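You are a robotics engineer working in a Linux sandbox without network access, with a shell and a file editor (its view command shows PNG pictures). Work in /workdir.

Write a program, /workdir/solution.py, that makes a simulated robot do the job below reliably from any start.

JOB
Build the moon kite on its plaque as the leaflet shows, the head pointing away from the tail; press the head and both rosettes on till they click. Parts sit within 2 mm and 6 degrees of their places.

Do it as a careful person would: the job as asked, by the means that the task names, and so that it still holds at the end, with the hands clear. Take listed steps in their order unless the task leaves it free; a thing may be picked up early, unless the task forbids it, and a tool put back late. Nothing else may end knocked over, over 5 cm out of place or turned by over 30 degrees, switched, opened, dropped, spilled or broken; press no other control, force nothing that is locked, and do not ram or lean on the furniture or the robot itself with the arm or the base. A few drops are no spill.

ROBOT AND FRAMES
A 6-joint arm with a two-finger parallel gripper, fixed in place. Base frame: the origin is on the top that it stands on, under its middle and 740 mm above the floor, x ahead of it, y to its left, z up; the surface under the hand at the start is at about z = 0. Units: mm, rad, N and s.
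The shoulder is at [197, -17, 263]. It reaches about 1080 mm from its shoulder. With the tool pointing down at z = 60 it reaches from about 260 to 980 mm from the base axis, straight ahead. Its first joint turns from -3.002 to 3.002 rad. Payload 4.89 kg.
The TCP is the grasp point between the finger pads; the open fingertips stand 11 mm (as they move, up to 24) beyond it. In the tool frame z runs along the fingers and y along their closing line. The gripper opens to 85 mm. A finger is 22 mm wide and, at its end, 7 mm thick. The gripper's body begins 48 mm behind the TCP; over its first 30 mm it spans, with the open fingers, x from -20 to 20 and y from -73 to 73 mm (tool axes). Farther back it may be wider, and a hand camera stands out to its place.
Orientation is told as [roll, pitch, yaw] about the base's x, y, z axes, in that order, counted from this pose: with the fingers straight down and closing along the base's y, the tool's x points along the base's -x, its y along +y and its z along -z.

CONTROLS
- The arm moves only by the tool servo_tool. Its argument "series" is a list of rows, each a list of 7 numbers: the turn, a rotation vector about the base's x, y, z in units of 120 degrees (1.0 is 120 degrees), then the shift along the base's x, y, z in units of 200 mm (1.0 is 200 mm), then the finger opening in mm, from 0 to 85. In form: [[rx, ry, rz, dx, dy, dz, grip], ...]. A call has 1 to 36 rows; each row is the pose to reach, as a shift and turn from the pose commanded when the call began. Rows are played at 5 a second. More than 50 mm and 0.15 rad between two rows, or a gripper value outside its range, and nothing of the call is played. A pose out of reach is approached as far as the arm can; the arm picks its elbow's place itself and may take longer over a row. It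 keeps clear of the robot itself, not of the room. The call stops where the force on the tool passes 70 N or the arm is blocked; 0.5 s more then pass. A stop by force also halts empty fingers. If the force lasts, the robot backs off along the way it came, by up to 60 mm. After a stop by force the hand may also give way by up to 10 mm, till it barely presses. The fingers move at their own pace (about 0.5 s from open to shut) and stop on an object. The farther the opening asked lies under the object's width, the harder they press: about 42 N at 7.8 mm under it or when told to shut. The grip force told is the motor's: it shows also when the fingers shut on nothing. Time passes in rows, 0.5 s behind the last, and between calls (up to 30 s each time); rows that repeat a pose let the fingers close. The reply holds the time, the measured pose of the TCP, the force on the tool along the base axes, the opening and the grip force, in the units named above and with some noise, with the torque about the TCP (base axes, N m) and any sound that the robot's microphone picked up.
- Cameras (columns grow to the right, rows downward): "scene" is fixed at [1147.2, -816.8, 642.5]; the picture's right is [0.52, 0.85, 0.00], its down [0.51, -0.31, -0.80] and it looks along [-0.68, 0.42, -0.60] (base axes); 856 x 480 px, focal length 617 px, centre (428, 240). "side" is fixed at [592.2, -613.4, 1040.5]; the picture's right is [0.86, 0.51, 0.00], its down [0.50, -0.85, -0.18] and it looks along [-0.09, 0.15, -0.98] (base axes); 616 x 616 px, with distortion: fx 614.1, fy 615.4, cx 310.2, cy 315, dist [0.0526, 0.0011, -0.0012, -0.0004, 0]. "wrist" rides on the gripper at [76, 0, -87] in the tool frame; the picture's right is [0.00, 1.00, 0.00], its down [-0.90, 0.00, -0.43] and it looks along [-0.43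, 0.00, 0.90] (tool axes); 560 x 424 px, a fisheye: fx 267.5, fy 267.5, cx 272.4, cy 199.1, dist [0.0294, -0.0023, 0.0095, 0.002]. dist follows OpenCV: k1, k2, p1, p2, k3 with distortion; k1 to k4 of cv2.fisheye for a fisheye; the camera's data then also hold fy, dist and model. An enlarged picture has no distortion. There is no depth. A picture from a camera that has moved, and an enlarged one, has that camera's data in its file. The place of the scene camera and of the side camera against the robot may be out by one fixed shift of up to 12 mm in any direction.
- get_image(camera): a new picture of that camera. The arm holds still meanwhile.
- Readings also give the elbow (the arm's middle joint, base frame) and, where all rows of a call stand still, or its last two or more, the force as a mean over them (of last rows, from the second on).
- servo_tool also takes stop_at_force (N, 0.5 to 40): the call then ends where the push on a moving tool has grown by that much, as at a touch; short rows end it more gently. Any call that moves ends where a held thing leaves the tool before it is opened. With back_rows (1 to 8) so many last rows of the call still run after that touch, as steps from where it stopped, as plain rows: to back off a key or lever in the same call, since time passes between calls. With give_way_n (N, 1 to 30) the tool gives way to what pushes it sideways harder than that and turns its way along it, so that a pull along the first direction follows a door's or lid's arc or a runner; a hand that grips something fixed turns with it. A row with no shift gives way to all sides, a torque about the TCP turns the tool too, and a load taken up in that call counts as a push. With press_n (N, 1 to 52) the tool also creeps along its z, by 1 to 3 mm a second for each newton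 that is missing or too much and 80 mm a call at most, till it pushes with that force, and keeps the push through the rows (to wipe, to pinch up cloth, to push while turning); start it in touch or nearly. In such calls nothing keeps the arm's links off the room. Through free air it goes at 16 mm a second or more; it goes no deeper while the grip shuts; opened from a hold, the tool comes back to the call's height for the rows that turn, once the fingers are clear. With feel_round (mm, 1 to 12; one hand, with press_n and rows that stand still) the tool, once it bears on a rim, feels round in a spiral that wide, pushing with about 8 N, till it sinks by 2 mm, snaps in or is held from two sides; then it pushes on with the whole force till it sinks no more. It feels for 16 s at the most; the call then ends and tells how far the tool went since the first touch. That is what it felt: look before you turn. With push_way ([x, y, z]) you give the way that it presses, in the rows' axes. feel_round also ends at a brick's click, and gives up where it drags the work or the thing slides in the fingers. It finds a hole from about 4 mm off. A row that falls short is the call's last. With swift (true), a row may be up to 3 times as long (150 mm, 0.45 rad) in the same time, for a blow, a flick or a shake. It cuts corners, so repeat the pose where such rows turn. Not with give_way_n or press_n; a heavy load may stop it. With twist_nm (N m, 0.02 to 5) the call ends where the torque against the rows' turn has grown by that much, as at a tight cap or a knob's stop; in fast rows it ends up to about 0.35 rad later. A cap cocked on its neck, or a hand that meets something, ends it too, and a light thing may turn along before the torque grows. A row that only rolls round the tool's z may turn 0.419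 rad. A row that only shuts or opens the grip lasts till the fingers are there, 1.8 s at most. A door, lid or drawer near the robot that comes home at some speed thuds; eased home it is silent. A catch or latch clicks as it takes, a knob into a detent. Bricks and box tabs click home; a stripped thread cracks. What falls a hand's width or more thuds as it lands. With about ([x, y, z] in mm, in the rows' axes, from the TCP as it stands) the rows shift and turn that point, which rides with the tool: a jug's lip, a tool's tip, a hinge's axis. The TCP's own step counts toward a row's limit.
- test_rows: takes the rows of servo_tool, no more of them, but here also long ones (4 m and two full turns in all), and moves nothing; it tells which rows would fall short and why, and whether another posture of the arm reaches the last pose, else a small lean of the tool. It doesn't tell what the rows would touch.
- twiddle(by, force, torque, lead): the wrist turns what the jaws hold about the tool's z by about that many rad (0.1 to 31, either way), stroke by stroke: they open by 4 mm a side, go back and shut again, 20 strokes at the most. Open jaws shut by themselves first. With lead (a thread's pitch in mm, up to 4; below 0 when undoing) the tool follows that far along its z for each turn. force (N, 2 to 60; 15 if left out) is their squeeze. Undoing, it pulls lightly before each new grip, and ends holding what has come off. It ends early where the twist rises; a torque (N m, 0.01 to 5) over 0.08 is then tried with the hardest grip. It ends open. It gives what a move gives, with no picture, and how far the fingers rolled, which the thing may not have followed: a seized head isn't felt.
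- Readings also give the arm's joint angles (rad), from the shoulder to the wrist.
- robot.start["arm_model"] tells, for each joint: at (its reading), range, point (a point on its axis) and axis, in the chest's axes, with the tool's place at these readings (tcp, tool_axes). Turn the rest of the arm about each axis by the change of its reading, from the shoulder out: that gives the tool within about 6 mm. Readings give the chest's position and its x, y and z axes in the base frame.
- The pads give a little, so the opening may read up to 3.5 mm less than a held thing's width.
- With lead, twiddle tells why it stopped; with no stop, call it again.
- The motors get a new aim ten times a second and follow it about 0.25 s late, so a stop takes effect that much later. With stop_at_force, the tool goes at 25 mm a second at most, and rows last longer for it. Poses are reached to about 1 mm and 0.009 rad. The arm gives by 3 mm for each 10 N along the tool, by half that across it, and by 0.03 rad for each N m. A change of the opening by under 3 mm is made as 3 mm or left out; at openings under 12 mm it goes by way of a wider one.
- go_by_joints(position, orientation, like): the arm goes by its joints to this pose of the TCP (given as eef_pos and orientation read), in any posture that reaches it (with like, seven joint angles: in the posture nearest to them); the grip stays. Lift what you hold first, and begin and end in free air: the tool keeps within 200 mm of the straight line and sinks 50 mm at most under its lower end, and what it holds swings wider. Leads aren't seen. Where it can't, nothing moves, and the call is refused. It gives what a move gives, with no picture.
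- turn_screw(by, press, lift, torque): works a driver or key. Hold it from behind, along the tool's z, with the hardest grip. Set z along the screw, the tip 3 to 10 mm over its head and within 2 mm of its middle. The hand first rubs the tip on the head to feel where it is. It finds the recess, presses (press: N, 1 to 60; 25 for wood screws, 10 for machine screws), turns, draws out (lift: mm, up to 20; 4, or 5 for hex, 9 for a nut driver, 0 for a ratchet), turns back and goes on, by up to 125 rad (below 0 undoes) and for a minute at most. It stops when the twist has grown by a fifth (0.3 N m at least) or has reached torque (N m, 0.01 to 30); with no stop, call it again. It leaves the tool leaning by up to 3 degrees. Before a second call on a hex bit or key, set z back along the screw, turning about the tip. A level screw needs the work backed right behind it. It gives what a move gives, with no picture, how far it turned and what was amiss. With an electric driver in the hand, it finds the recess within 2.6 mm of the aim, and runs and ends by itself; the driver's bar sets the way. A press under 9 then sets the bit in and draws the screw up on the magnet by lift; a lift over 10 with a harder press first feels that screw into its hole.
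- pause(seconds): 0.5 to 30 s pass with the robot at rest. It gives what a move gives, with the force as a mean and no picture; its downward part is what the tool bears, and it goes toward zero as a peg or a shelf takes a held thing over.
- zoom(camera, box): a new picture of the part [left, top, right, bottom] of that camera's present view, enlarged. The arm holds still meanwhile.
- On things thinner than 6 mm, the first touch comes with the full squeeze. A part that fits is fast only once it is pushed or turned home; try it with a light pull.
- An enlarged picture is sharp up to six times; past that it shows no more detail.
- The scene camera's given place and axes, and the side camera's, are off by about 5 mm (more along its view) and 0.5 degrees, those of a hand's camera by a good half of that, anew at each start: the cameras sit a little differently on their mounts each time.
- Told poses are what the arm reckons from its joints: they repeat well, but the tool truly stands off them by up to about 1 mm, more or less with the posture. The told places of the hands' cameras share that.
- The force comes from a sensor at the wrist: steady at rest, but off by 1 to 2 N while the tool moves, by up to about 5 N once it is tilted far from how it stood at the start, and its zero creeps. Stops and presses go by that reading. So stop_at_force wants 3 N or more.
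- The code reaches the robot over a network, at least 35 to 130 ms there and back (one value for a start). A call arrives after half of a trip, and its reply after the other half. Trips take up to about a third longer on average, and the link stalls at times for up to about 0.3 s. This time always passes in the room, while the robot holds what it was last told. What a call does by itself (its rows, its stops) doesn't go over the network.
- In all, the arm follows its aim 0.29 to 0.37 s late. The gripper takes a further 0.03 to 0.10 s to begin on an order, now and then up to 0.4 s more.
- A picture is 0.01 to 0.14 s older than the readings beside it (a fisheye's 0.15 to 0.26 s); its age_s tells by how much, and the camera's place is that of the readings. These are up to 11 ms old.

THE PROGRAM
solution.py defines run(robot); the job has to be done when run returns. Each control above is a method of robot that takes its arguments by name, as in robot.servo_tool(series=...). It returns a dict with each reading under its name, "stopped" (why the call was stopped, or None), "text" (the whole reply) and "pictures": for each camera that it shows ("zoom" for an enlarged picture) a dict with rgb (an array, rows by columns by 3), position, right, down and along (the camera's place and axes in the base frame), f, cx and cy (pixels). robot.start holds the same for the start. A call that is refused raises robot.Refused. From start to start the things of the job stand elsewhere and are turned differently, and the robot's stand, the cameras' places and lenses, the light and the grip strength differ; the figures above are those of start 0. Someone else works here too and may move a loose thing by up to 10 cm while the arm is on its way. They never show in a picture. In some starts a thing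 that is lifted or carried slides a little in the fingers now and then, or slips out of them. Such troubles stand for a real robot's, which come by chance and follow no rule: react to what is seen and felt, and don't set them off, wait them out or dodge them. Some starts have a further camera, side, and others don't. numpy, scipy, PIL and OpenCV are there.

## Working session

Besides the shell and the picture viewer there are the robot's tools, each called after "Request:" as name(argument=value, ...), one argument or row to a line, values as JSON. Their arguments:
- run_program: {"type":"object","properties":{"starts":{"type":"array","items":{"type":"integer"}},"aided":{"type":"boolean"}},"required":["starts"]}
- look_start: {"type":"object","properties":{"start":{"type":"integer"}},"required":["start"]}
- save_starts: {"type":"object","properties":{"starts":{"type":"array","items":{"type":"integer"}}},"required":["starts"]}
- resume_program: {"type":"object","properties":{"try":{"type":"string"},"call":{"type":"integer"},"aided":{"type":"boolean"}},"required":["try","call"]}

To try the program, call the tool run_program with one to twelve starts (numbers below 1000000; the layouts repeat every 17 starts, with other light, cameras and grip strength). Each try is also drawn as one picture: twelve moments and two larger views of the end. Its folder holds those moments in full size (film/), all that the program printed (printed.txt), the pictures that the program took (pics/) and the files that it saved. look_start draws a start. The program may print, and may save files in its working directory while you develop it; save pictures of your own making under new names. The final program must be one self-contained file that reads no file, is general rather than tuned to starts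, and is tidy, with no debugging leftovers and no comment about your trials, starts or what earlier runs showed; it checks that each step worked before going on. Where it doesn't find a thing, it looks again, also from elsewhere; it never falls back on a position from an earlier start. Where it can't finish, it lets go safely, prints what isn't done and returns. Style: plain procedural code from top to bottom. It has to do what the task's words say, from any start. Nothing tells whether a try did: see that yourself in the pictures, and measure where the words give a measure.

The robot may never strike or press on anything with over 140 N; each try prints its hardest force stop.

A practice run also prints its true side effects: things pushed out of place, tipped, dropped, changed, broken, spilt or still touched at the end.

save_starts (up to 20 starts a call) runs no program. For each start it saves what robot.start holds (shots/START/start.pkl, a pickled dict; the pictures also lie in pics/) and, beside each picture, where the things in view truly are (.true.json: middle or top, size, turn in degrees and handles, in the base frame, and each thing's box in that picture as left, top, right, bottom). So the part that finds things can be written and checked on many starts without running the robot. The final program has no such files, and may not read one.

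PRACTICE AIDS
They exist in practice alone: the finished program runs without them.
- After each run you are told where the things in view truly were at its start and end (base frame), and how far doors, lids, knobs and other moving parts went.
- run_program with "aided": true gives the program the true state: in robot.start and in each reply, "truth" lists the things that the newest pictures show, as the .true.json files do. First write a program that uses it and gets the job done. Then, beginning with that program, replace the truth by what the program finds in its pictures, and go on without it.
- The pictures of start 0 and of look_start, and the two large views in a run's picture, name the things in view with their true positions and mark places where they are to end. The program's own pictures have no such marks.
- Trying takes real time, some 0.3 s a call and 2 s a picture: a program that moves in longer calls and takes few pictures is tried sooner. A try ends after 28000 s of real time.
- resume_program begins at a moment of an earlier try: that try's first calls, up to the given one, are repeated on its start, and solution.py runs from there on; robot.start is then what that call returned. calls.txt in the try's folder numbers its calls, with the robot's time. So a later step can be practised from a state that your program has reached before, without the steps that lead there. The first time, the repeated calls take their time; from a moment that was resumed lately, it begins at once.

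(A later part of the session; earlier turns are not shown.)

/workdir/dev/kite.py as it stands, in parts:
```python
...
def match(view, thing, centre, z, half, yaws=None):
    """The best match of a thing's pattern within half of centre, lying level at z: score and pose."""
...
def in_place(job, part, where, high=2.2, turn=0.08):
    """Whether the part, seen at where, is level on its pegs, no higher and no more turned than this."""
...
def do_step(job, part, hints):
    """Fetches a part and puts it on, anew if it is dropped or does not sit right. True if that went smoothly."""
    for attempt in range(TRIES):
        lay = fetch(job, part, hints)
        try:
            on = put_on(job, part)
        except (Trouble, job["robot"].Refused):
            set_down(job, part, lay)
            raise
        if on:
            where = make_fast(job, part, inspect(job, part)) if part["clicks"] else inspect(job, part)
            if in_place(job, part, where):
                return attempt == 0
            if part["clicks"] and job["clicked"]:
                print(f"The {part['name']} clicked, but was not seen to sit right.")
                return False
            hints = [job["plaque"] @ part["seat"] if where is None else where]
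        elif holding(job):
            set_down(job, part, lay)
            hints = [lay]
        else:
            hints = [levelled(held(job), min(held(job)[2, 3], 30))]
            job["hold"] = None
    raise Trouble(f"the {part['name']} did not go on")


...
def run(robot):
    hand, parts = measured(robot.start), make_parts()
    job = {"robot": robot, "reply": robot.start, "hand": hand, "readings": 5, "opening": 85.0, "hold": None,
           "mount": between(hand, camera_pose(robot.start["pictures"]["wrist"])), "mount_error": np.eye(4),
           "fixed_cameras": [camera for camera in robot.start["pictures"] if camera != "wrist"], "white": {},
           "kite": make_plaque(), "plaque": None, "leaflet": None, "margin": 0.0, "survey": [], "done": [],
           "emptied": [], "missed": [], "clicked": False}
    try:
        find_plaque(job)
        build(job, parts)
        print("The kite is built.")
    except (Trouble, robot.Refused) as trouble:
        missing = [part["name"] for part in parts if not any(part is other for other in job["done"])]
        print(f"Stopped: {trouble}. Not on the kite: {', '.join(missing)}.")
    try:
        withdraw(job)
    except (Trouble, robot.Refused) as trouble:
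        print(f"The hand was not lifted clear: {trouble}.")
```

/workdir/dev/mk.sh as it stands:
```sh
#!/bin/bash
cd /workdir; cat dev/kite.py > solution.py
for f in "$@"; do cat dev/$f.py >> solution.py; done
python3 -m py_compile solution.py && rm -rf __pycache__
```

Request:
run_program(
  starts=[105,214,215,110,113,125],
)

```text
start 105: the program ran to its end; ended at 441 s after 300 calls; force stops 0; side effects: none; picture: runs/027_start105/film.png
truly, at the start (base frame, mm): kite plaque middle [560.0, -323.0, 26.0], turned -179.0 degrees; crescent tail middle [280.0, -258.0, 21.0], turned 8.0 degrees; kite wing middle [280.0, -366.0, 21.0], turned -2.0 degrees; humming bow middle [790.0, -387.0, 21.0], turned 2.0 degrees; waist piece middle [790.0, -305.0, 21.0], turned 92.0 degrees; rosette middle [776.0, -493.0, 7.0], turned -88.0 degrees; rosette middle [748.0, -118.0, 7.0], turned -67.0 degrees; kite head middle [927.0, -371.0, 7.0], turned 131.0 degrees; leaflet middle [463.0, -73.0, 133.0], turned 1.0 degrees
truly, at the end (base frame, mm): kite plaque middle [559.0, -323.0, 26.0], turned -179.0 degrees; crescent tail middle [558.0, -265.0, 33.0], turned -180.0 degrees; kite wing middle [560.0, -348.0, 33.0], turned -179.0 degrees; humming bow middle [560.0, -399.0, 33.0], turned -179.0 degrees; waist piece middle [559.0, -293.0, 39.0], turned -179.0 degrees; rosette middle [558.0, -243.0, 49.0], turned -91.0 degrees; rosette middle [559.0, -341.0, 49.0], turned -83.0 degrees; kite head middle [560.0, -416.0, 43.0], turned -180.0 degrees; leaflet middle [463.0, -73.0, 133.0], turned 1.0 degrees
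The kite is built.
n: fetch 13, put_on False 6, descents 7, survey 1, press_home 0, snaps 3, stops 5, leant 0, lost 0 {' snap'}
sg+g+g+g |r[-22.8 -53.12]dg |r[-43.61 -28.34]dg+g |r[-191.69 -168.38]g |r[-202.84 -97.98]g+g+g |h[-11.43  1.43]g |h[-19.31  3.75]g+

start 214: the program ran to its end; ended at 1094 s after 722 calls; force stops 0; side effects: none; picture: runs/027_start214/film.png
truly, at the start (base frame, mm): kite plaque middle [562.0, -309.0, 26.0], turned -1.0 degrees; crescent tail middle [283.0, -312.0, 21.0], turned 5.0 degrees; kite wing middle [280.0, -416.0, 21.0], turned -2.0 degrees; humming bow middle [790.0, -437.0, 21.0], turned 2.0 degrees; waist piece middle [790.0, -367.0, 21.0], turned 92.0 degrees; rosette middle [540.0, -479.0, 7.0], turned 59.0 degrees; rosette middle [679.0, -569.0, 7.0], turned -1.0 degrees; kite head middle [740.0, -298.0, 7.0], turned 155.0 degrees
truly, at the end (base frame, mm): kite plaque middle [562.0, -309.0, 26.0], turned -1.0 degrees; crescent tail middle [561.0, -368.0, 33.0], turned -2.0 degrees; kite wing middle [563.0, -285.0, 33.0], turned -1.0 degrees; humming bow middle [564.0, -234.0, 33.0], turned -1.0 degrees; waist piece middle [562.0, -341.0, 39.0], turned 179.0 degrees; rosette middle [560.0, -389.0, 49.0], turned 79.0 degrees; rosette middle [562.0, -291.0, 49.0], turned 1.0 degrees; kite head middle [564.0, -216.0, 43.0], turned -1.0 degrees; leaflet middle [518.0, -23.0, 133.0], turned -3.0 degrees
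The kite is built.
n: fetch 15, put_on False 8, descents 8, survey 6, press_home 0, snaps 3, stops 21, leant 0, lost 0 {' snap'}
sg+g~g+g+g |r[ -0.03 -80.02]g |r[ 6.71 -89.85]sRpppg+sRppg~g |r[-5.08 6.89]sRxdxdxdpppg |r[ 68.19 -145.18]sRpppg+g+g |h[124.59 15.24]g |h[85.82 2.99]sRpppg+

start 215: the program ran to its end; ended at 816 s after 531 calls; force stops 0; side effects: none; picture: runs/027_start215/film.png
truly, at the start (base frame, mm): kite plaque middle [549.0, -331.0, 26.0], turned -2.0 degrees; crescent tail middle [277.0, -302.0, 21.0], turned 2.0 degrees; kite wing middle [267.0, -407.0, 21.0], turned 1.0 degrees; humming bow middle [790.0, -437.0, 21.0], turned 2.0 degrees; waist piece middle [790.0, -367.0, 21.0], turned 92.0 degrees; rosette middle [751.0, -297.0, 7.0], turned -8.0 degrees; rosette middle [702.0, -526.0, 7.0], turned -176.0 degrees; kite head middle [919.0, -400.0, 7.0], turned 110.0 degrees; leaflet middle [476.0, -42.0, 133.0], turned 7.0 degrees
truly, at the end (base frame, mm): kite plaque middle [549.0, -331.0, 26.0], turned -2.0 degrees; crescent tail middle [547.0, -390.0, 33.0], turned -2.0 degrees; kite wing middle [550.0, -308.0, 33.0], turned -2.0 degrees; humming bow middle [552.0, -257.0, 33.0], turned -2.0 degrees; waist piece middle [548.0, -363.0, 39.0], turned 178.0 degrees; rosette middle [547.0, -411.0, 49.0], turned -16.0 degrees; rosette middle [550.0, -313.0, 49.0], turned -171.0 degrees; kite head middle [552.0, -239.0, 43.0], turned -2.0 degrees; leaflet middle [476.0, -42.0, 133.0], turned 7.0 degrees
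The kite is built.
n: fetch 14, put_on False 7, descents 8, survey 5, press_home 0, snaps 3, stops 13, leant 0, lost 0 {' snap'}
sg+g+g+g |r[ 10.04 -74.14]g |r[ 18.96 -67.93]g+sg |r[ 58.33 -71.89]g |r[ 72.21 -93.54]g+g+g |h[154.  -23.32]sRpppg |h[99.38 32.62]sRp~ppg~sRpppg+

start 110: the program ran to its end; ended at 708 s after 444 calls; force stops 0; side effects: none; picture: runs/027_start110/film.png
truly, at the start (base frame, mm): kite plaque middle [548.0, -279.0, 26.0], turned 3.0 degrees; crescent tail middle [281.0, -237.0, 21.0], turned 8.0 degrees; kite wing middle [280.0, -366.0, 21.0], turned -2.0 degrees; humming bow middle [790.0, -387.0, 21.0], turned 2.0 degrees; waist piece middle [790.0, -317.0, 21.0], turned 92.0 degrees; rosette middle [762.0, -483.0, 7.0], turned 98.0 degrees; rosette middle [431.0, -457.0, 7.0], turned 92.0 degrees; kite head middle [791.0, -178.0, 7.0], turned 76.0 degrees; leaflet middle [482.0, 4.0, 133.0], turned -2.0 degrees
truly, at the end (base frame, mm): kite plaque middle [551.0, -279.0, 26.0], turned 3.0 degrees; crescent tail middle [554.0, -337.0, 33.0], turned 3.0 degrees; kite wing middle [550.0, -254.0, 33.0], turned 3.0 degrees; humming bow middle [547.0, -204.0, 33.0], turned 3.0 degrees; waist piece middle [553.0, -310.0, 39.0], turned 3.0 degrees; rosette middle [551.0, -261.0, 49.0], turned 95.0 degrees; rosette middle [555.0, -359.0, 49.0], turned 91.0 degrees; kite head middle [547.0, -186.0, 43.0], turned 3.0 degrees; leaflet middle [482.0, 4.0, 133.0], turned -2.0 degrees
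The kite is built.
n: fetch 15, put_on False 8, descents 7, survey 2, press_home 0, snaps 3, stops 8, leant 0, lost 0 {' snap'}
sg~g+g+g+g |r[-27.08 -99.77]g |r[ -35.85 -106.05]g+g |r[ 0.  18.02]g |r[ 4.17 15.36]g+g+g |h[0.01 0.26]sRxdxdxdxRxdxdpg |h[ 23.27 -172.79]g~g+

start 113: the program ran to its end; ended at 590 s after 414 calls; force stops 0; side effects: none; picture: runs/027_start113/film.png
truly, at the start (base frame, mm): kite plaque middle [549.0, -331.0, 26.0], turned -2.0 degrees; crescent tail middle [277.0, -302.0, 21.0], turned 2.0 degrees; kite wing middle [267.0, -407.0, 21.0], turned 1.0 degrees; humming bow middle [790.0, -437.0, 21.0], turned 2.0 degrees; waist piece middle [790.0, -367.0, 21.0], turned 92.0 degrees; rosette middle [751.0, -297.0, 7.0], turned -8.0 degrees; rosette middle [702.0, -526.0, 7.0], turned -176.0 degrees; kite head middle [919.0, -400.0, 7.0], turned 110.0 degrees; leaflet middle [476.0, -42.0, 133.0], turned 7.0 degrees
truly, at the end (base frame, mm): kite plaque middle [549.0, -331.0, 26.0], turned -2.0 degrees; crescent tail middle [547.0, -390.0, 33.0], turned -2.0 degrees; kite wing middle [550.0, -308.0, 33.0], turned -2.0 degrees; humming bow middle [552.0, -257.0, 33.0], turned -2.0 degrees; waist piece middle [548.0, -363.0, 39.0], turned 178.0 degrees; rosette middle [549.0, -313.0, 49.0], turned -156.0 degrees; rosette middle [547.0, -411.0, 49.0], turned -176.0 degrees; kite head middle [552.0, -239.0, 43.0], turned -2.0 degrees; leaflet middle [476.0, -42.0, 133.0], turned 7.0 degrees
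The kite is built.
n: fetch 13, put_on False 6, descents 8, survey 3, press_home 1, snaps 3, stops 8, leant 0, lost 0 {' snap'}
sg+g+g+g |r[ 0.03 -79.95]g |r[ 3.56 -78.38]g+sRpp~?sRp~pppg |r[153.73 61.26]g |r[11.14 21.33]g+g+g |h[0.03 0.17]g |h[13.97 -0.23]g+

start 125: the program ran to its end; ended at 2165 s after 1350 calls; force stops 0; side effects: none; picture: runs/027_start125/film.png
truly, at the start (base frame, mm): kite plaque middle [549.0, -370.0, 26.0], turned -7.0 degrees; crescent tail middle [286.0, -291.0, 21.0], turned -5.0 degrees; kite wing middle [280.0, -416.0, 21.0], turned -2.0 degrees; humming bow middle [790.0, -437.0, 21.0], turned 2.0 degrees; waist piece middle [790.0, -367.0, 21.0], turned 92.0 degrees; rosette middle [860.0, -289.0, 7.0], turned 127.0 degrees; rosette middle [902.0, -184.0, 7.0], turned -21.0 degrees; kite head middle [784.0, -211.0, 7.0], turned -126.0 degrees; leaflet middle [600.0, -58.0, 133.0], turned -3.0 degrees
truly, at the end (base frame, mm): kite plaque middle [549.0, -370.0, 26.0], turned -7.0 degrees; crescent tail middle [541.0, -428.0, 33.0], turned -7.0 degrees; kite wing middle [552.0, -346.0, 33.0], turned -7.0 degrees; humming bow middle [558.0, -296.0, 33.0], turned -8.0 degrees; waist piece middle [545.0, -401.0, 39.0], turned 173.0 degrees; rosette middle [539.0, -449.0, 49.0], turned 99.0 degrees; rosette middle [551.0, -352.0, 49.0], turned -14.0 degrees; kite head middle [501.0, -389.0, 27.0], turned 2.0 degrees; leaflet middle [600.0, -58.0, 133.0], turned -3.0 degrees
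Stopped: the head was not found, or could not be gripped. Not on the kite: head.
n: fetch 13, put_on False 6, descents 6, survey 9, press_home 0, snaps 2, stops 50, leant 0, lost 0 {' snap'}
sg+g+g+g |r[149.18 20.74]g |r[107.9  -6.14]g+g |r[329.23 180.2 ]sRpppg |r[ -51.16 -100.15]g+g+g |h[60.08 56.02]sRpppg |h[-34.51 -20.02]ddXdXsddXXdXdXRxdxdxdxRxdxdxdxsddXXdXdXRxdxdxdxRxdxdxdxsddXXdXdXRxdxdxdxRxdxdxdxsddXdXdXdXRxdxdxdxRxdxdxdxsddXdXRxdxdxdxsddXdXRxdxdxdx
```

View /workdir/runs/027_start125/film.png

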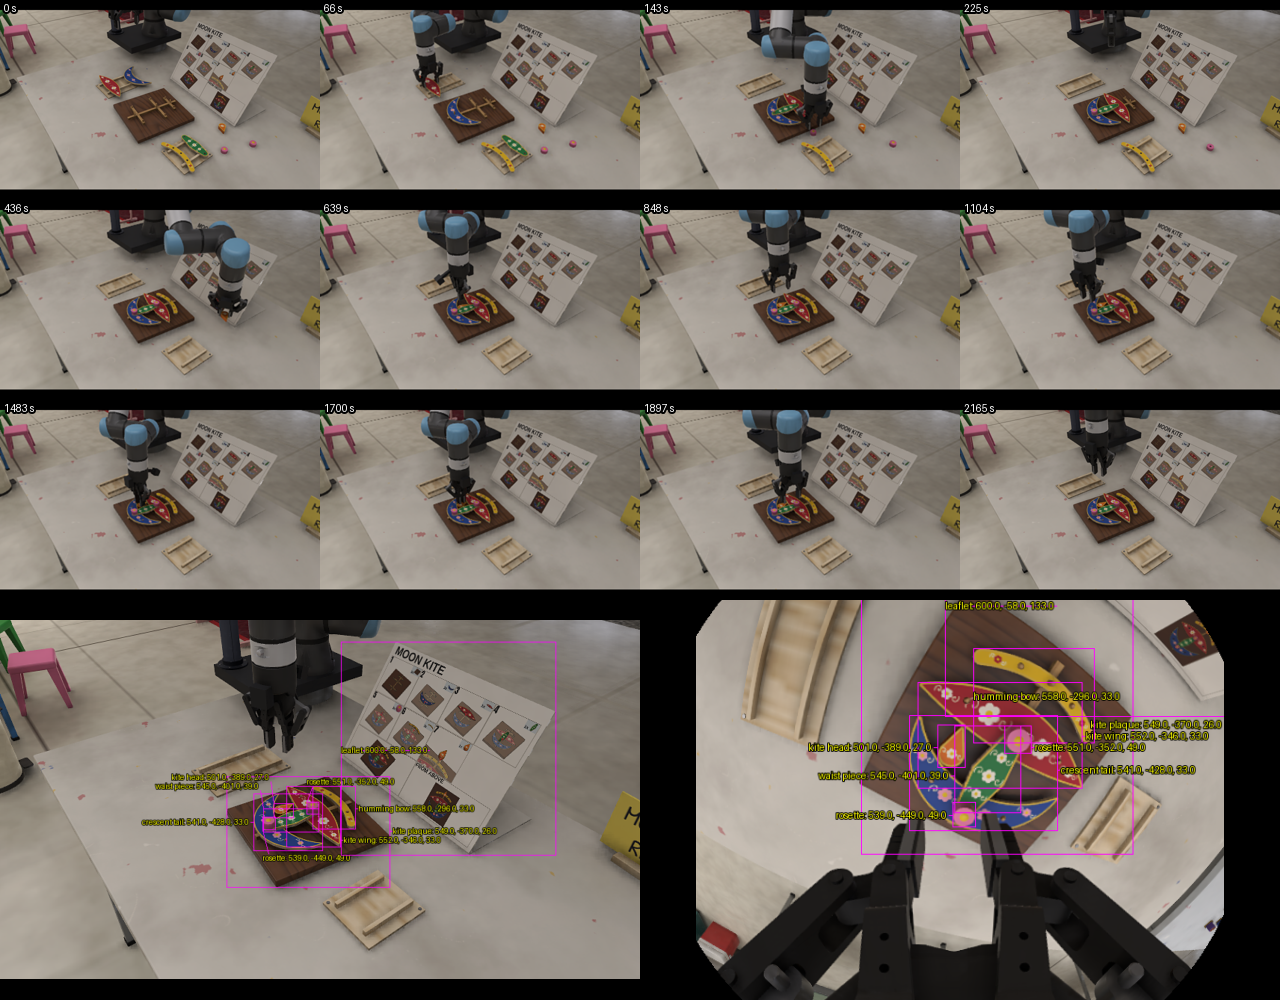

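```bash
cd /workdir; n=$(grep -n "^DROP head" runs/027_start125/log.txt | tail -1 | cut -d: -f1); sed -n "$n,+130p" runs/027_start125/log.txt | cut -c1-190 | grep -v "^> \|get_image"
```

```text
DROP head [-34.51 -20.02]
< line_up False cpu 0.0
< put_on False cpu 0.0
< sightings ['(677.33 -287.31 14.00 | 0.00 0.00 72.00)'] cpu 1.4
  c386 servo_tool 1  t592 [532.5, -341.9, 91.9] [0.004, -0.003, -1.273] F [0.4, -0.8, -0.5]  g 84.8 0.1 
  c387 servo_tool 3  t594 [532.7, -341.2, 113.1] [0.0, 0.002, -1.272] F [0.4, -0.6, -0.4]  g 84.8 0.0 
  c388 zoom {'camera': 'wrist', 'box': [192, 84, 331, 259]}
  fit#106 head (511.59 -409.04 31.27 | -14.56 12.46 -9.21) share 0.63 d [ -0.32  -1.93   1.27 -13.93  13.04  -3.58] f796
  fit#107 head (511.88 -418.72 16.15 | -14.42 12.32 -9.22) share 0.63 d [  0.93  -2.07   2.15 -14.24  12.41   0.34] f796
  fit#108 head (511.54 -407.63 33.48 | -14.54 12.56 -9.24) share 0.64 d [ -0.09  -1.94   1.48 -13.9   13.15  -3.59] f796
  fit#109 head (520.35 -382.98 39.46 | 9.88 -9.81 129.24) share 0.27 d [-2.   -5.52 -4.54  9.96 -9.68  2.08] f796
  fit#110 head (520.05 -374.73 50.11 | 13.53 -14.52 127.67) share 0.24 d [ -3.3   -3.72  -5.89  13.42 -14.49   1.39] f796
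  c389 servo_tool 13  t598 [513.9, -395.8, 92.0] [-0.246, 0.086, -0.129] F [0.5, -1.0, 0.1]  g 50.7 0.0 
  c390 servo_tool 4  t599 [513.4, -396.2, 75.0] [-0.246, 0.086, -0.129] F [0.5, -0.9, 0.6]  g 50.7 0.1 
  c391 zoom {'camera': 'wrist', 'box': [223, 189, 345, 255]}
  fit#111 head (511.54 -401.62 44.18 | -22.36 7.11 -8.74) share 0.63 d [ -5.93   5.67  10.71 -20.8   10.98 -19.06] f1189
  c392 servo_tool 1  t601 [514.0, -396.6, 91.7] [-0.246, 0.086, -0.129] F [0.7, -0.7, -0.2]  g 38.0 0.1 
  c393 servo_tool 20  t606 [510.5, -403.1, 92.8] [0.037, 0.117, -2.099] F [-0.1, -0.5, 0.0]  g 38.0 0.1 
  c394 servo_tool 4  t608 [510.6, -403.1, 92.8] [0.037, 0.117, -2.099] F [-0.1, -0.5, 0.1]  g 38.0 0.1 
  c395 zoom {'camera': 'wrist', 'box': [232, 154, 311, 266]}
  fit#112 head (511.94 -402.03 45.52 | -11.10 6.09 -9.10) share 0.62 d [ -0.49   1.07   1.34 -11.03   6.18  -0.5 ] f1308
  c396 servo_tool 4  t609 [512.0, -403.4, 92.6] [-0.019, 0.04, -2.131] F [0.1, -1.0, 0.0]  g 38.0 0.1 
  c397 zoom {'camera': 'wrist', 'box': [235, 148, 315, 261]}
  fit#113 head (512.08 -401.87 45.41 | -13.39 7.99 -10.15) share 0.64 d [  0.64   0.81  -0.11 -13.5    7.74   2.77] f1296
< examine ['(512.08 -401.87 45.41 | -13.39 7.99 -10.15)', ['(-1.57 -3.60 14.67 | 0.00 15.00 -113.60)', 28, 38]] cpu 1.5
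  c398 servo_tool 20  t615 [510.5, -392.9, 92.7] [0.0, -0.002, -0.157] F [0.4, -1.1, 0.0]  g 0.0 37.6 
  c399 servo_tool 9 {'stop_at_force': 4} t617 [510.2, -393.1, 67.6] [0.0, -0.002, -0.159] F [0.2, -0.6, 1.9] STOP stopped in row 9: the force on the tool changed by as much a g 0.0 38.0 
  c400 servo_tool 2  t618 [510.0, -393.2, 67.1] [0.0, 0.0, -0.159] F [-0.8, -0.6, 4.3]  g 0.0 37.8 
  c401 servo_tool 14  t622 [489.6, -386.5, 65.3] [0.0, -0.002, -0.159] F [0.4, -0.9, 0.1]  g 0.0 37.6 
  c402 servo_tool 4  t624 [489.7, -386.7, 105.9] [0.0, -0.002, -0.159] F [0.2, -0.9, -0.8]  g 0.0 38.1 
< slide_clear True cpu 0.4
  c403 servo_tool 13  t627 [514.4, -398.9, 127.2] [-0.224, -0.155, -1.307] F [0.0, -0.7, -0.2]  g 85.3 0.0 
  c404 zoom {'camera': 'wrist', 'box': [211, 68, 357, 250]}
  fit#114 head (515.75 -401.71 33.95 | -0.08 -0.11 -3.53) share 0.59 d [  1.1   -4.09 -11.46  -0.08  -0.11   0.47] f750
  fit#115 head (515.79 -402.91 31.63 | -2.72 -0.05 -3.86) share 0.60 d [-1.56 10.62 17.63 -2.72 -0.15  4.14] f750
  fit#116 head (515.77 -402.05 33.30 | -0.81 -0.17 -3.61) share 0.59 d [-0.06  0.61  1.3  -0.81 -0.17  0.39] f750
  fit#117 head (515.75 -401.76 33.86 | -0.16 -0.13 -3.55) share 0.58 d [  0.81  -4.31 -10.14  -0.16  -0.13   0.45] f750
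  fit#118 head (515.74 -401.28 34.78 | 0.79 -0.03 -3.39) share 0.57 d [ -1.19 -12.66 -21.22   0.78  -0.08  -7.39] f750
  c405 servo_tool 14  t631 [515.1, -393.6, 92.1] [-0.051, -0.138, -0.064] F [0.5, -1.0, 0.1]  g 55.1 0.0 
  c406 servo_tool 4  t633 [514.5, -393.2, 74.9] [-0.051, -0.138, -0.064] F [0.5, -1.0, -0.1]  g 55.1 0.0 
  c407 zoom {'camera': 'wrist', 'box': [211, 176, 336, 245]}
  fit#119 head (514.93 -401.80 33.96 | -0.35 -0.05 -3.67) share 0.57 d [-1.8   0.17  2.33 -0.35 -0.05  0.33] f1167
  fit#120 head (515.27 -401.89 33.52 | -0.24 -0.49 -3.56) share 0.57 d [-13.32   4.99  19.52  -0.26  -0.48  -3.56] f1167
  fit#121 head (514.90 -401.79 34.00 | -0.44 0.04 -3.76) share 0.57 d [-1.05  0.23  2.   -0.44  0.04  0.24] f1167
  fit#122 head (502.49 -401.63 49.68 | -6.04 10.81 -10.61) share 0.26 d [-4.38  1.05  5.68 -5.39 11.14 -6.02] f1167
  fit#123 head (514.47 -401.68 34.58 | -0.61 0.67 -3.90) share 0.56 d [ 16.11  -2.67 -21.42  -0.61   0.67   0.1 ] f1167
< examine ['(515.27 -401.89 33.52 | 0.00 0.00 -3.56)', ['(-1.68 8.70 11.95 | -0.00 -8.00 0.00)', 45.2, 55.2]] cpu 1.4
  c408 servo_tool 1  t635 [514.4, -393.2, 91.9] [-0.051, -0.14, -0.064] F [0.5, -1.5, -0.4]  g 0.0 37.8 
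  c409 servo_tool 15  t639 [512.3, -400.8, 91.9] [0.002, -0.004, 1.508] F [0.3, -0.9, -0.7]  g 0.0 38.2 
  c410 servo_tool 3  t640 [512.3, -401.1, 82.7] [0.002, -0.001, 1.507] F [0.5, -0.9, 0.2]  g 0.0 37.3 
  c411 servo_tool 9 {'stop_at_force': 4} t643 [512.5, -401.2, 57.3] [0.002, -0.001, 1.507] F [-0.6, 0.3, 3.6] STOP stopped in row 9: the force on the tool changed by as much a g 0.0 37.5 
  c412 servo_tool 2  t644 [512.5, -401.3, 57.1] [0.002, -0.001, 1.507] F [0.1, -0.3, 2.8]  g 0.0 37.0 
  c413 servo_tool 8  t646 [503.8, -398.1, 57.3] [0.0, -0.001, 1.507] F [0.8, -0.2, 4.5]  g 0.0 36.8 
  c414 servo_tool 4  t648 [503.3, -397.8, 95.3] [0.002, -0.001, 1.507] F [0.1, -0.8, -0.5]  g 0.0 37.7 
< slide_clear True cpu 0.4
  c415 servo_tool 20  t653 [513.8, -401.4, 113.7] [-0.002, -0.002, -0.805] F [0.1, -0.9, -0.4]  g 84.8 0.1 
  c416 servo_tool 6  t655 [515.1, -401.8, 116.6] [-0.002, -0.002, -1.213] F [0.0, -0.3, -0.5]  g 84.8 0.0 
  c417 zoom {'camera': 'wrist', 'box': [192, 84, 332, 259]}
  fit#124 head (507.53 -399.47 34.11 | -0.14 -0.27 -3.66) share 0.53 d [-0.03  0.08  0.59 -0.14 -0.27  0.34] f796
  fit#125 head (507.62 -399.76 33.29 | -1.36 -0.48 -3.84) share 0.53 d [-2.48  8.73 19.29 -1.38 -0.43 -3.85] f796
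  fit#126 head (507.54 -399.50 34.04 | -0.24 -0.26 -3.67) share 0.53 d [ 0.27  0.62  2.04 -0.24 -0.26  0.33] f796
  fit#127 head (507.49 -399.34 34.47 | 0.43 -0.22 -3.57) share 0.53 d [ 1.53 -2.17 -9.53  0.43 -0.22  0.44] f796
  fit#128 head (507.44 -399.17 34.93 | 1.09 -0.09 -3.45) share 0.53 d [  3.61  -9.7  -21.07   1.09  -0.09   0.55] f796
  c418 servo_tool 13  t659 [508.1, -390.3, 91.6] [0.0, -0.002, -0.068] F [0.3, -0.4, 0.4]  g 54.9 0.1 
  c419 servo_tool 4  t660 [507.8, -391.1, 75.4] [0.0, -0.002, -0.068] F [0.2, -0.7, -0.2]  g 54.9 0.1 
  c420 zoom {'camera': 'wrist', 'box': [209, 182, 333, 255]}
  fit#129 head (506.99 -399.29 33.99 | -0.40 -0.16 -3.77) share 0.58 d [-0.2  -0.04  0.7  -0.4  -0.16  0.23] f1173
  fit#130 head (507.29 -399.36 33.46 | -0.15 -0.78 -3.60) share 0.57 d [-12.62   3.04  19.46  -0.17  -0.78  -3.6 ] f1173
  fit#131 head (507.01 -399.30 33.95 | -0.39 -0.20 -3.76) share 0.58 d [-1.21  0.1   1.95 -0.39 -0.2   0.24] f1173
  fit#132 head (506.86 -399.26 34.22 | -0.53 0.12 -3.85) share 0.58 d [ 6.19  1.36 -9.78 -0.53  0.12  0.15] f1173
  fit#133 head (506.68 -399.22 34.54 | -0.69 0.49 -3.95) share 0.58 d [ 12.77  -2.78 -21.46  -0.69   0.49   0.06] f1173
< examine ['(507.01 -399.30 33.95 | 0.00 0.00 -3.76)', ['(-0.00 8.70 10.77 | 0.00 0.00 -0.00)', 45.2, 55.2]] cpu 1.5
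  c421 servo_tool 1  t662 [507.2, -390.6, 69.0] [0.0, -0.002, -0.068] F [0.6, -1.1, 0.1]  g 54.9 0.2 
  c422 servo_tool 8 {'stop_at_force': 5} t664 [507.7, -391.2, 55.9] [0.0, -0.002, -0.068] F [0.4, -0.4, 0.9] STOP stopped in row 7: the force on the tool changed by as much a g 55.1 0.1 
  c423 servo_tool 1  t665 [507.6, -391.1, 57.8] [0.0, -0.002, -0.068] F [0.3, -0.7, 0.1]  g 55.1 0.1 
  c424 servo_tool 3  t666 [507.6, -391.1, 57.8] [0.0, -0.002, -0.068] F [0.3, -0.6, 0.0]  g 55.1 0.0 
  c425 servo_tool 2  t668 [507.5, -390.7, 107.7] [0.0, -0.002, -0.068] F [0.2, -0.7, -0.4]  g 55.1 0.0 
< grasp False cpu 0.0
  c426 servo_tool 13  t671 [507.1, -398.7, 116.8] [0.002, 0.004, -1.223] F [0.4, -1.0, -0.7]  g 85.3 0.1 
  c427 zoom {'camera': 'wrist', 'box': [192, 85, 331, 259]}
  fit#134 head (507.46 -399.55 33.78 | -0.14 -0.20 -3.65) share 0.53 d [ 0.2   0.44 -0.17 -0.14 -0.2   0.35] f800
  fit#135 head (507.59 -399.85 33.00 | -1.20 -0.41 -3.86) share 0.54 d [-3.26  8.57 19.   -1.21 -0.37 -3.87] f800
  fit#136 head (507.48 -399.59 33.70 | -0.23 -0.22 -3.66) share 0.54 d [ 0.11  0.94  1.7  -0.23 -0.23  0.34] f800
  fit#137 head (507.41 -399.42 34.13 | 0.33 -0.07 -3.54) share 0.54 d [ 1.99 -2.65 -9.87  0.33 -0.07  0.46] f800
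  fit#138 head (507.34 -399.24 34.61 | 0.93 0.13 -3.40) share 0.54 d [  4.7  -10.05 -21.39   0.93   0.13   0.6 ] f800
  c428 servo_tool 13  t675 [507.7, -390.7, 92.1] [0.003, 0.005, -0.059] F [-0.1, -0.9, 0.0]  g 55.1 0.0 
  c429 servo_tool 4  t676 [507.8, -390.5, 77.3] [0.003, 0.005, -0.059] F [0.3, -0.7, -0.1]  g 54.9 0.2 
  c430 zoom {'camera': 'wrist', 'box': [209, 182, 333, 255]}
  fit#139 head (507.02 -399.17 34.27 | -0.47 -0.04 -3.82) share 0.58 d [ 0.26 -0.15 -0.34 -0.47 -0.04  0.18] f1173
  fit#140 head (507.32 -399.24 33.75 | -0.23 -0.66 -3.67) share 0.58 d [-11.41  -2.16  19.75  -0.22  -0.66   0.33] f1173
  fit#141 head (507.06 -399.18 34.20 | -0.43 -0.12 -3.81) share 0.58 d [-0.84  0.5   2.2  -0.43 -0.12  0.19] f1173
  fit#142 head (506.90 -399.14 34.50 | -0.56 0.25 -3.88) share 0.58 d [ 5.77  1.41 -9.5  -0.56  0.25  0.13] f1173
  fit#143 head (506.73 -399.10 34.81 | -0.69 0.62 -3.95) share 0.58 d [ 12.05  -1.95 -21.19  -0.69   0.62   0.05] f1173
< examine ['(507.32 -399.24 33.75 | 0.00 0.00 -3.67)', ['(-0.00 8.70 10.77 | 0.00 0.00 -0.00)', 45.2, 55.2]] cpu 1.4
  c431 servo_tool 1  t679 [507.8, -390.5, 91.9] [-0.002, -0.002, -0.059] F [0.2, -0.9, 0.3]  g 0.0 37.8 
  c432 servo_tool 1  t680 [507.8, -390.5, 91.9] [-0.002, -0.002, -0.059] F [0.3, -0.7, 0.0]  g 0.0 38.3 
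  c433 servo_tool 3  t682 [507.8, -390.5, 82.6] [-0.002, -0.002, -0.059] F [0.4, -0.5, 0.2]  g 0.0 37.8 
  c434 servo_tool 9 {'stop_at_force': 4} t684 [508.0, -390.7, 57.4] [-0.002, -0.002, -0.059] F [0.3, -0.7, -0.3] STOP stopped in row 9: the force on the tool changed by as much a g 0.0 37.3 
  c435 servo_tool 2  t685 [507.6, -390.3, 57.2] [-0.002, -0.002, -0.059] F [-0.7, 0.8, 4.9]  g 0.0 36.7 
  c436 servo_tool 7  t687 [501.8, -387.6, 57.2] [-0.004, -0.003, -0.059] F [1.3, -1.7, 5.4]  g 0.0 36.8 
  c437 servo_tool 4  t689 [501.7, -387.4, 95.9] [-0.002, -0.002, -0.059] F [0.5, -0.8, -0.3]  g 0.0 37.3 
< slide_clear True cpu 0.4
  c438 servo_tool 13  t692 [507.1, -398.6, 116.5] [-0.002, 0.002, -1.229] F [0.0, -0.6, -0.5]  g 84.8 0.0 
  c439 zoom {'camera': 'wrist', 'box': [192, 85, 331, 259]}
  fit#144 head (501.68 -397.11 33.93 | -0.28 -0.37 -4.00) share 0.64 d [ 0.1   0.35  0.18 -0.28 -0.37 -0.  ] f800
  c440 servo_tool 12  t696 [496.6, -406.9, 91.7] [-0.005, 0.668, -2.054] F [-0.6, -0.6, -0.1]  g 33.5 0.0 
  c441 servo_tool 4  t697 [496.6, -406.7, 80.0] [0.005, 0.667, -2.056] F [-0.9, -1.4, 0.4]  g 33.5 0.0 
  c442 zoom {'camera': 'wrist', 'box': [235, 184, 312, 293]}
  fit#145 head (501.72 -397.42 34.12 | -0.84 3.24 -3.78) share 0.59 d [ 0.33  0.59  0.2  -0.85  3.24  0.24] f1320
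  fit#146 head (501.70 -397.45 33.60 | 0.53 1.05 -3.74) share 0.58 d [-0.55  0.72 19.6   0.56  1.03 -3.74] f1320
  fit#147 head (501.72 -397.42 34.05 | -0.68 2.96 -3.77) share 0.59 d [ 0.35  0.46  2.05 -0.68  2.96  0.25] f1320
  fit#148 head (501.74 -397.40 34.52 | -1.71 4.66 -3.85) share 0.61 d [ 0.74  1.98 -9.48 -1.72  4.66  0.22] f1320
< examine ['(501.74 -397.40 34.52 | -1.71 4.66 -3.85)', ['(-4.38 -10.02 13.99 | 0.00 38.00 -113.60)', 28, 34]] cpu 1.0
  c443 servo_tool 1  t699 [493.0, -418.7, 68.8] [-0.075, 0.604, -2.093] F [-0.6, -0.7, -0.1]  g 33.5 0.1 
  c444 servo_tool 7 {'stop_at_force': 5} t700 [494.9, -414.9, 62.1] [-0.073, 0.604, -2.093] F [-0.6, -0.7, 1.3] STOP stopped in row 5: the force on the tool changed by as much a g 33.5 0.1 
  c445 servo_tool 1  t701 [494.2, -415.7, 62.4] [-0.075, 0.604, -2.093] F [-0.3, -0.8, 0.4]  g 33.5 0.0 
  c446 servo_tool 3  t703 [494.2, -415.7, 62.4] [-0.075, 0.604, -2.093] F [-0.4, -1.1, 0.2]  g 33.5 0.0 
  c447 servo_tool 2  t704 [494.2, -415.5, 112.7] [-0.074, 0.602, -2.093] F [-0.8, -0.9, -0.2]  g 33.5 0.0 
< grasp False cpu 0.0
```

```bash
cd /workdir; cat > dev/t51.py <<'EOF'
import glob,re,numpy as np
for d in sorted(glob.glob('runs/01[0-2]_*')+glob.glob('runs/02[4-7]_*')):
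    try: L=open(d+'/log.txt').read().split('\n')
    except: continue
    name=None; pl=None; t0=None
    for i,l in enumerate(L):
        if l.startswith('mount error'): pl=[float(x) for x in l.split('plaque (')[1].split()[:2]]
        if l.startswith('> fetch'): name=l.split()[2]
        m=re.match(r'\s+c\d+ servo_tool.* t(\d+) (\[.*?\])',l)
        if m: t=int(m[1]); e=eval(m[2])
        if l.startswith('< grasp True') or l.startswith('> pinch'): t0=t; e0=e; how=l[2:7]
        if 'left the tool' in l and not any(x.startswith('DROP') for x in L[i:i+3]):
            print(d[5:],name,how,'dt',t-t0,'moved',np.round(np.array(e)-e0),'from plaque',np.round(np.array(e[:2])-pl))
EOF
python3 dev/t51.py
```

```text
Traceback (most recent call last):
  File "/workdir/dev/t51.py", line 13, in <module>
    print(d[5:],name,how,'dt',t-t0,'moved',np.round(np.array(e)-e0),'from plaque',np.round(np.array(e[:2])-pl))
                              ~^~~
TypeError: unsupported operand type(s) for -: 'int' and 'NoneType'
```

```bash
cd /workdir; sed -i "s/if 'left the tool' in l and not/if 'left the tool' in l and t0 is not None and not/" dev/t51.py; python3 dev/t51.py; ls runs | cut -d_ -f1 | uniq -c | tr '\n' ' '
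```

```text
010_start6 rosette grasp dt 4 moved [-197.  -99.   -0.] from plaque [114. -18.]
010_start7 tail grasp dt 3 moved [123. -36.  -0.] from plaque [-144.  -31.]
011_start16 waist grasp dt 26 moved [510.  48.   2.] from plaque [244. -49.]
011_start18 wing grasp dt 1 moved [85. 40. -0.] from plaque [-171.  -58.]
011_start20 tail grasp dt 2 moved [214. -34.   0.] from plaque [-63.  10.]
011_start23 tail grasp dt 1 moved [122. -65.  -0.] from plaque [-143.   -7.]
012_start104 tail grasp dt 1 moved [ 0.  1. 44.] from plaque [-252.   28.]
012_start104 rosette grasp dt 7 moved [-278.  -47.   63.] from plaque [70. 30.]
012_start105 tail grasp dt 4 moved [ 79. -13.  44.] from plaque [-197.   31.]
012_start110 waist grasp dt 8 moved [-242.   38.   44.] from plaque [-1. -0.]
024_start105 tail grasp dt 8 moved [274. -45.  44.] from plaque [-0. -2.]
024_start110 tail grasp dt 4 moved [191. -71.  44.] from plaque [-73. -51.]
025_start206 tail grasp dt 4 moved [108. -46.  44.] from plaque [-145.  -19.]
025_start211 tail grasp dt 1 moved [ 0.  0. 44.] from plaque [-267.    5.]
025_start211 wing grasp dt 1 moved [ 0. -0. 44.] from plaque [-265.  -90.]
025_start211 rosette grasp dt 6 moved [-195.  -22.   62.] from plaque [187. -59.]
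026_start207 rosette grasp dt 6 moved [ -54. -148.   62.] from plaque [136.  55.]
026_start212 waist grasp dt 8 moved [-242.   37.   45.] from plaque [ 1. -1.]
026_start214 wing grasp dt 2 moved [ 0.  0. 44.] from plaque [-282. -106.]
026_start214 rosette grasp dt 4 moved [-39.  91.  63.] from plaque [  79. -169.]
026_start214 rosette pinch dt 13 moved [-1. -0. 13.] from plaque [  95. -222.]
026_start215 bow grasp dt 3 moved [-113.   86.   44.] from plaque [128. -11.]
026_start217 waist grasp dt 4 moved [-120.   19.   44.] from plaque [144. -23.]
026_start221 tail grasp dt 3 moved [ 98. -38.  44.] from plaque [-173.   -8.]
027_start110 tail grasp dt 4 moved [ 268. -100.   44.] from plaque [  4. -81.]
027_start110 head grasp dt 1 moved [-0.  0. 55.] from plaque [  40. -191.]
027_start113 rosette pinch dt 16 moved [-69.  39. -66.] from plaque [256.  81.]
027_start113 rosette pinch dt 15 moved [-58.  44. -24.] from plaque [230.  36.]
027_start214 wing grasp dt 3 moved [118.  55.  44.] from plaque [-164.  -52.]
027_start214 rosette grasp dt 2 moved [ 0.  0. 60.] from plaque [-124. -232.]
027_start215 head pinch dt 14 moved [ 40. 100. -24.] from plaque [280. 100.]
027_start215 head grasp dt 5 moved [-108.  -39.   62.] from plaque [177.  66.]
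      1 002       1 003       1 004       8 005       1 006       4 007       1 008       4 009       6 010      12 011      12 012       1 013       6 014       6 015       1 016       6 017       8 018       8 019       8 020       1 021       1 022       1 023       6 024      12 025      11 026       6 027 
```

```bash
cd /workdir; grep -c "press_home" runs/02[4-7]_*/log.txt | grep -v ":0"; grep -h "clicked, but" runs/*/printed.txt | sort | uniq -c
```

```text
runs/024_start100/log.txt:2
runs/024_start113/log.txt:2
runs/024_start125/log.txt:2
runs/025_start203/log.txt:2
runs/025_start209/log.txt:2
runs/026_start207/log.txt:2
runs/026_start216/log.txt:2
runs/026_start221/log.txt:2
runs/027_start113/log.txt:2
```

```bash
cd /workdir; python3 - <<'EOF'
s=open('dev/kite.py').read()
def rep(a,b):
    global s
    assert s.count(a)==1,(a,s.count(a))
    s=s.replace(a,b)
rep('''            if in_place(job, part, where):
                return attempt == 0
''','''            if in_place(job, part, where):
                if part["clicks"] and not job["clicked"]:
                    print(f"The {part['name']} sits on its peg and was pressed, but no click was heard.")
                return attempt == 0
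''')
rep('''print("The kite is built.")''','''print("All parts are on the kite.")''')
open('dev/kite.py','w').write(s)
EOF
cp dev/kite.py dev/kite_v10.py; dev/mk.sh; cmp solution.py dev/kite.py && echo same; awk 'length>120' solution.py | wc -l
head -12 runs/027_start110/calls.txt; grep -n -i "left\|snap\|stop" runs/027_start110/calls.txt | head; ls runs/027_start110 | grep -v fit
```

```text
same
0
1 1.2 s servo_tool
2 1.2 s get_image
3 1.3 s get_image
4 6.5 s servo_tool
5 6.6 s get_image
6 11.1 s servo_tool
7 11.2 s get_image
8 15.9 s servo_tool
9 15.9 s get_image
10 16.0 s get_image
11 16.1 s get_image
12 16.2 s zoom
calls.txt
film
film.png
log.txt
pics
printed.txt
solution.py
```

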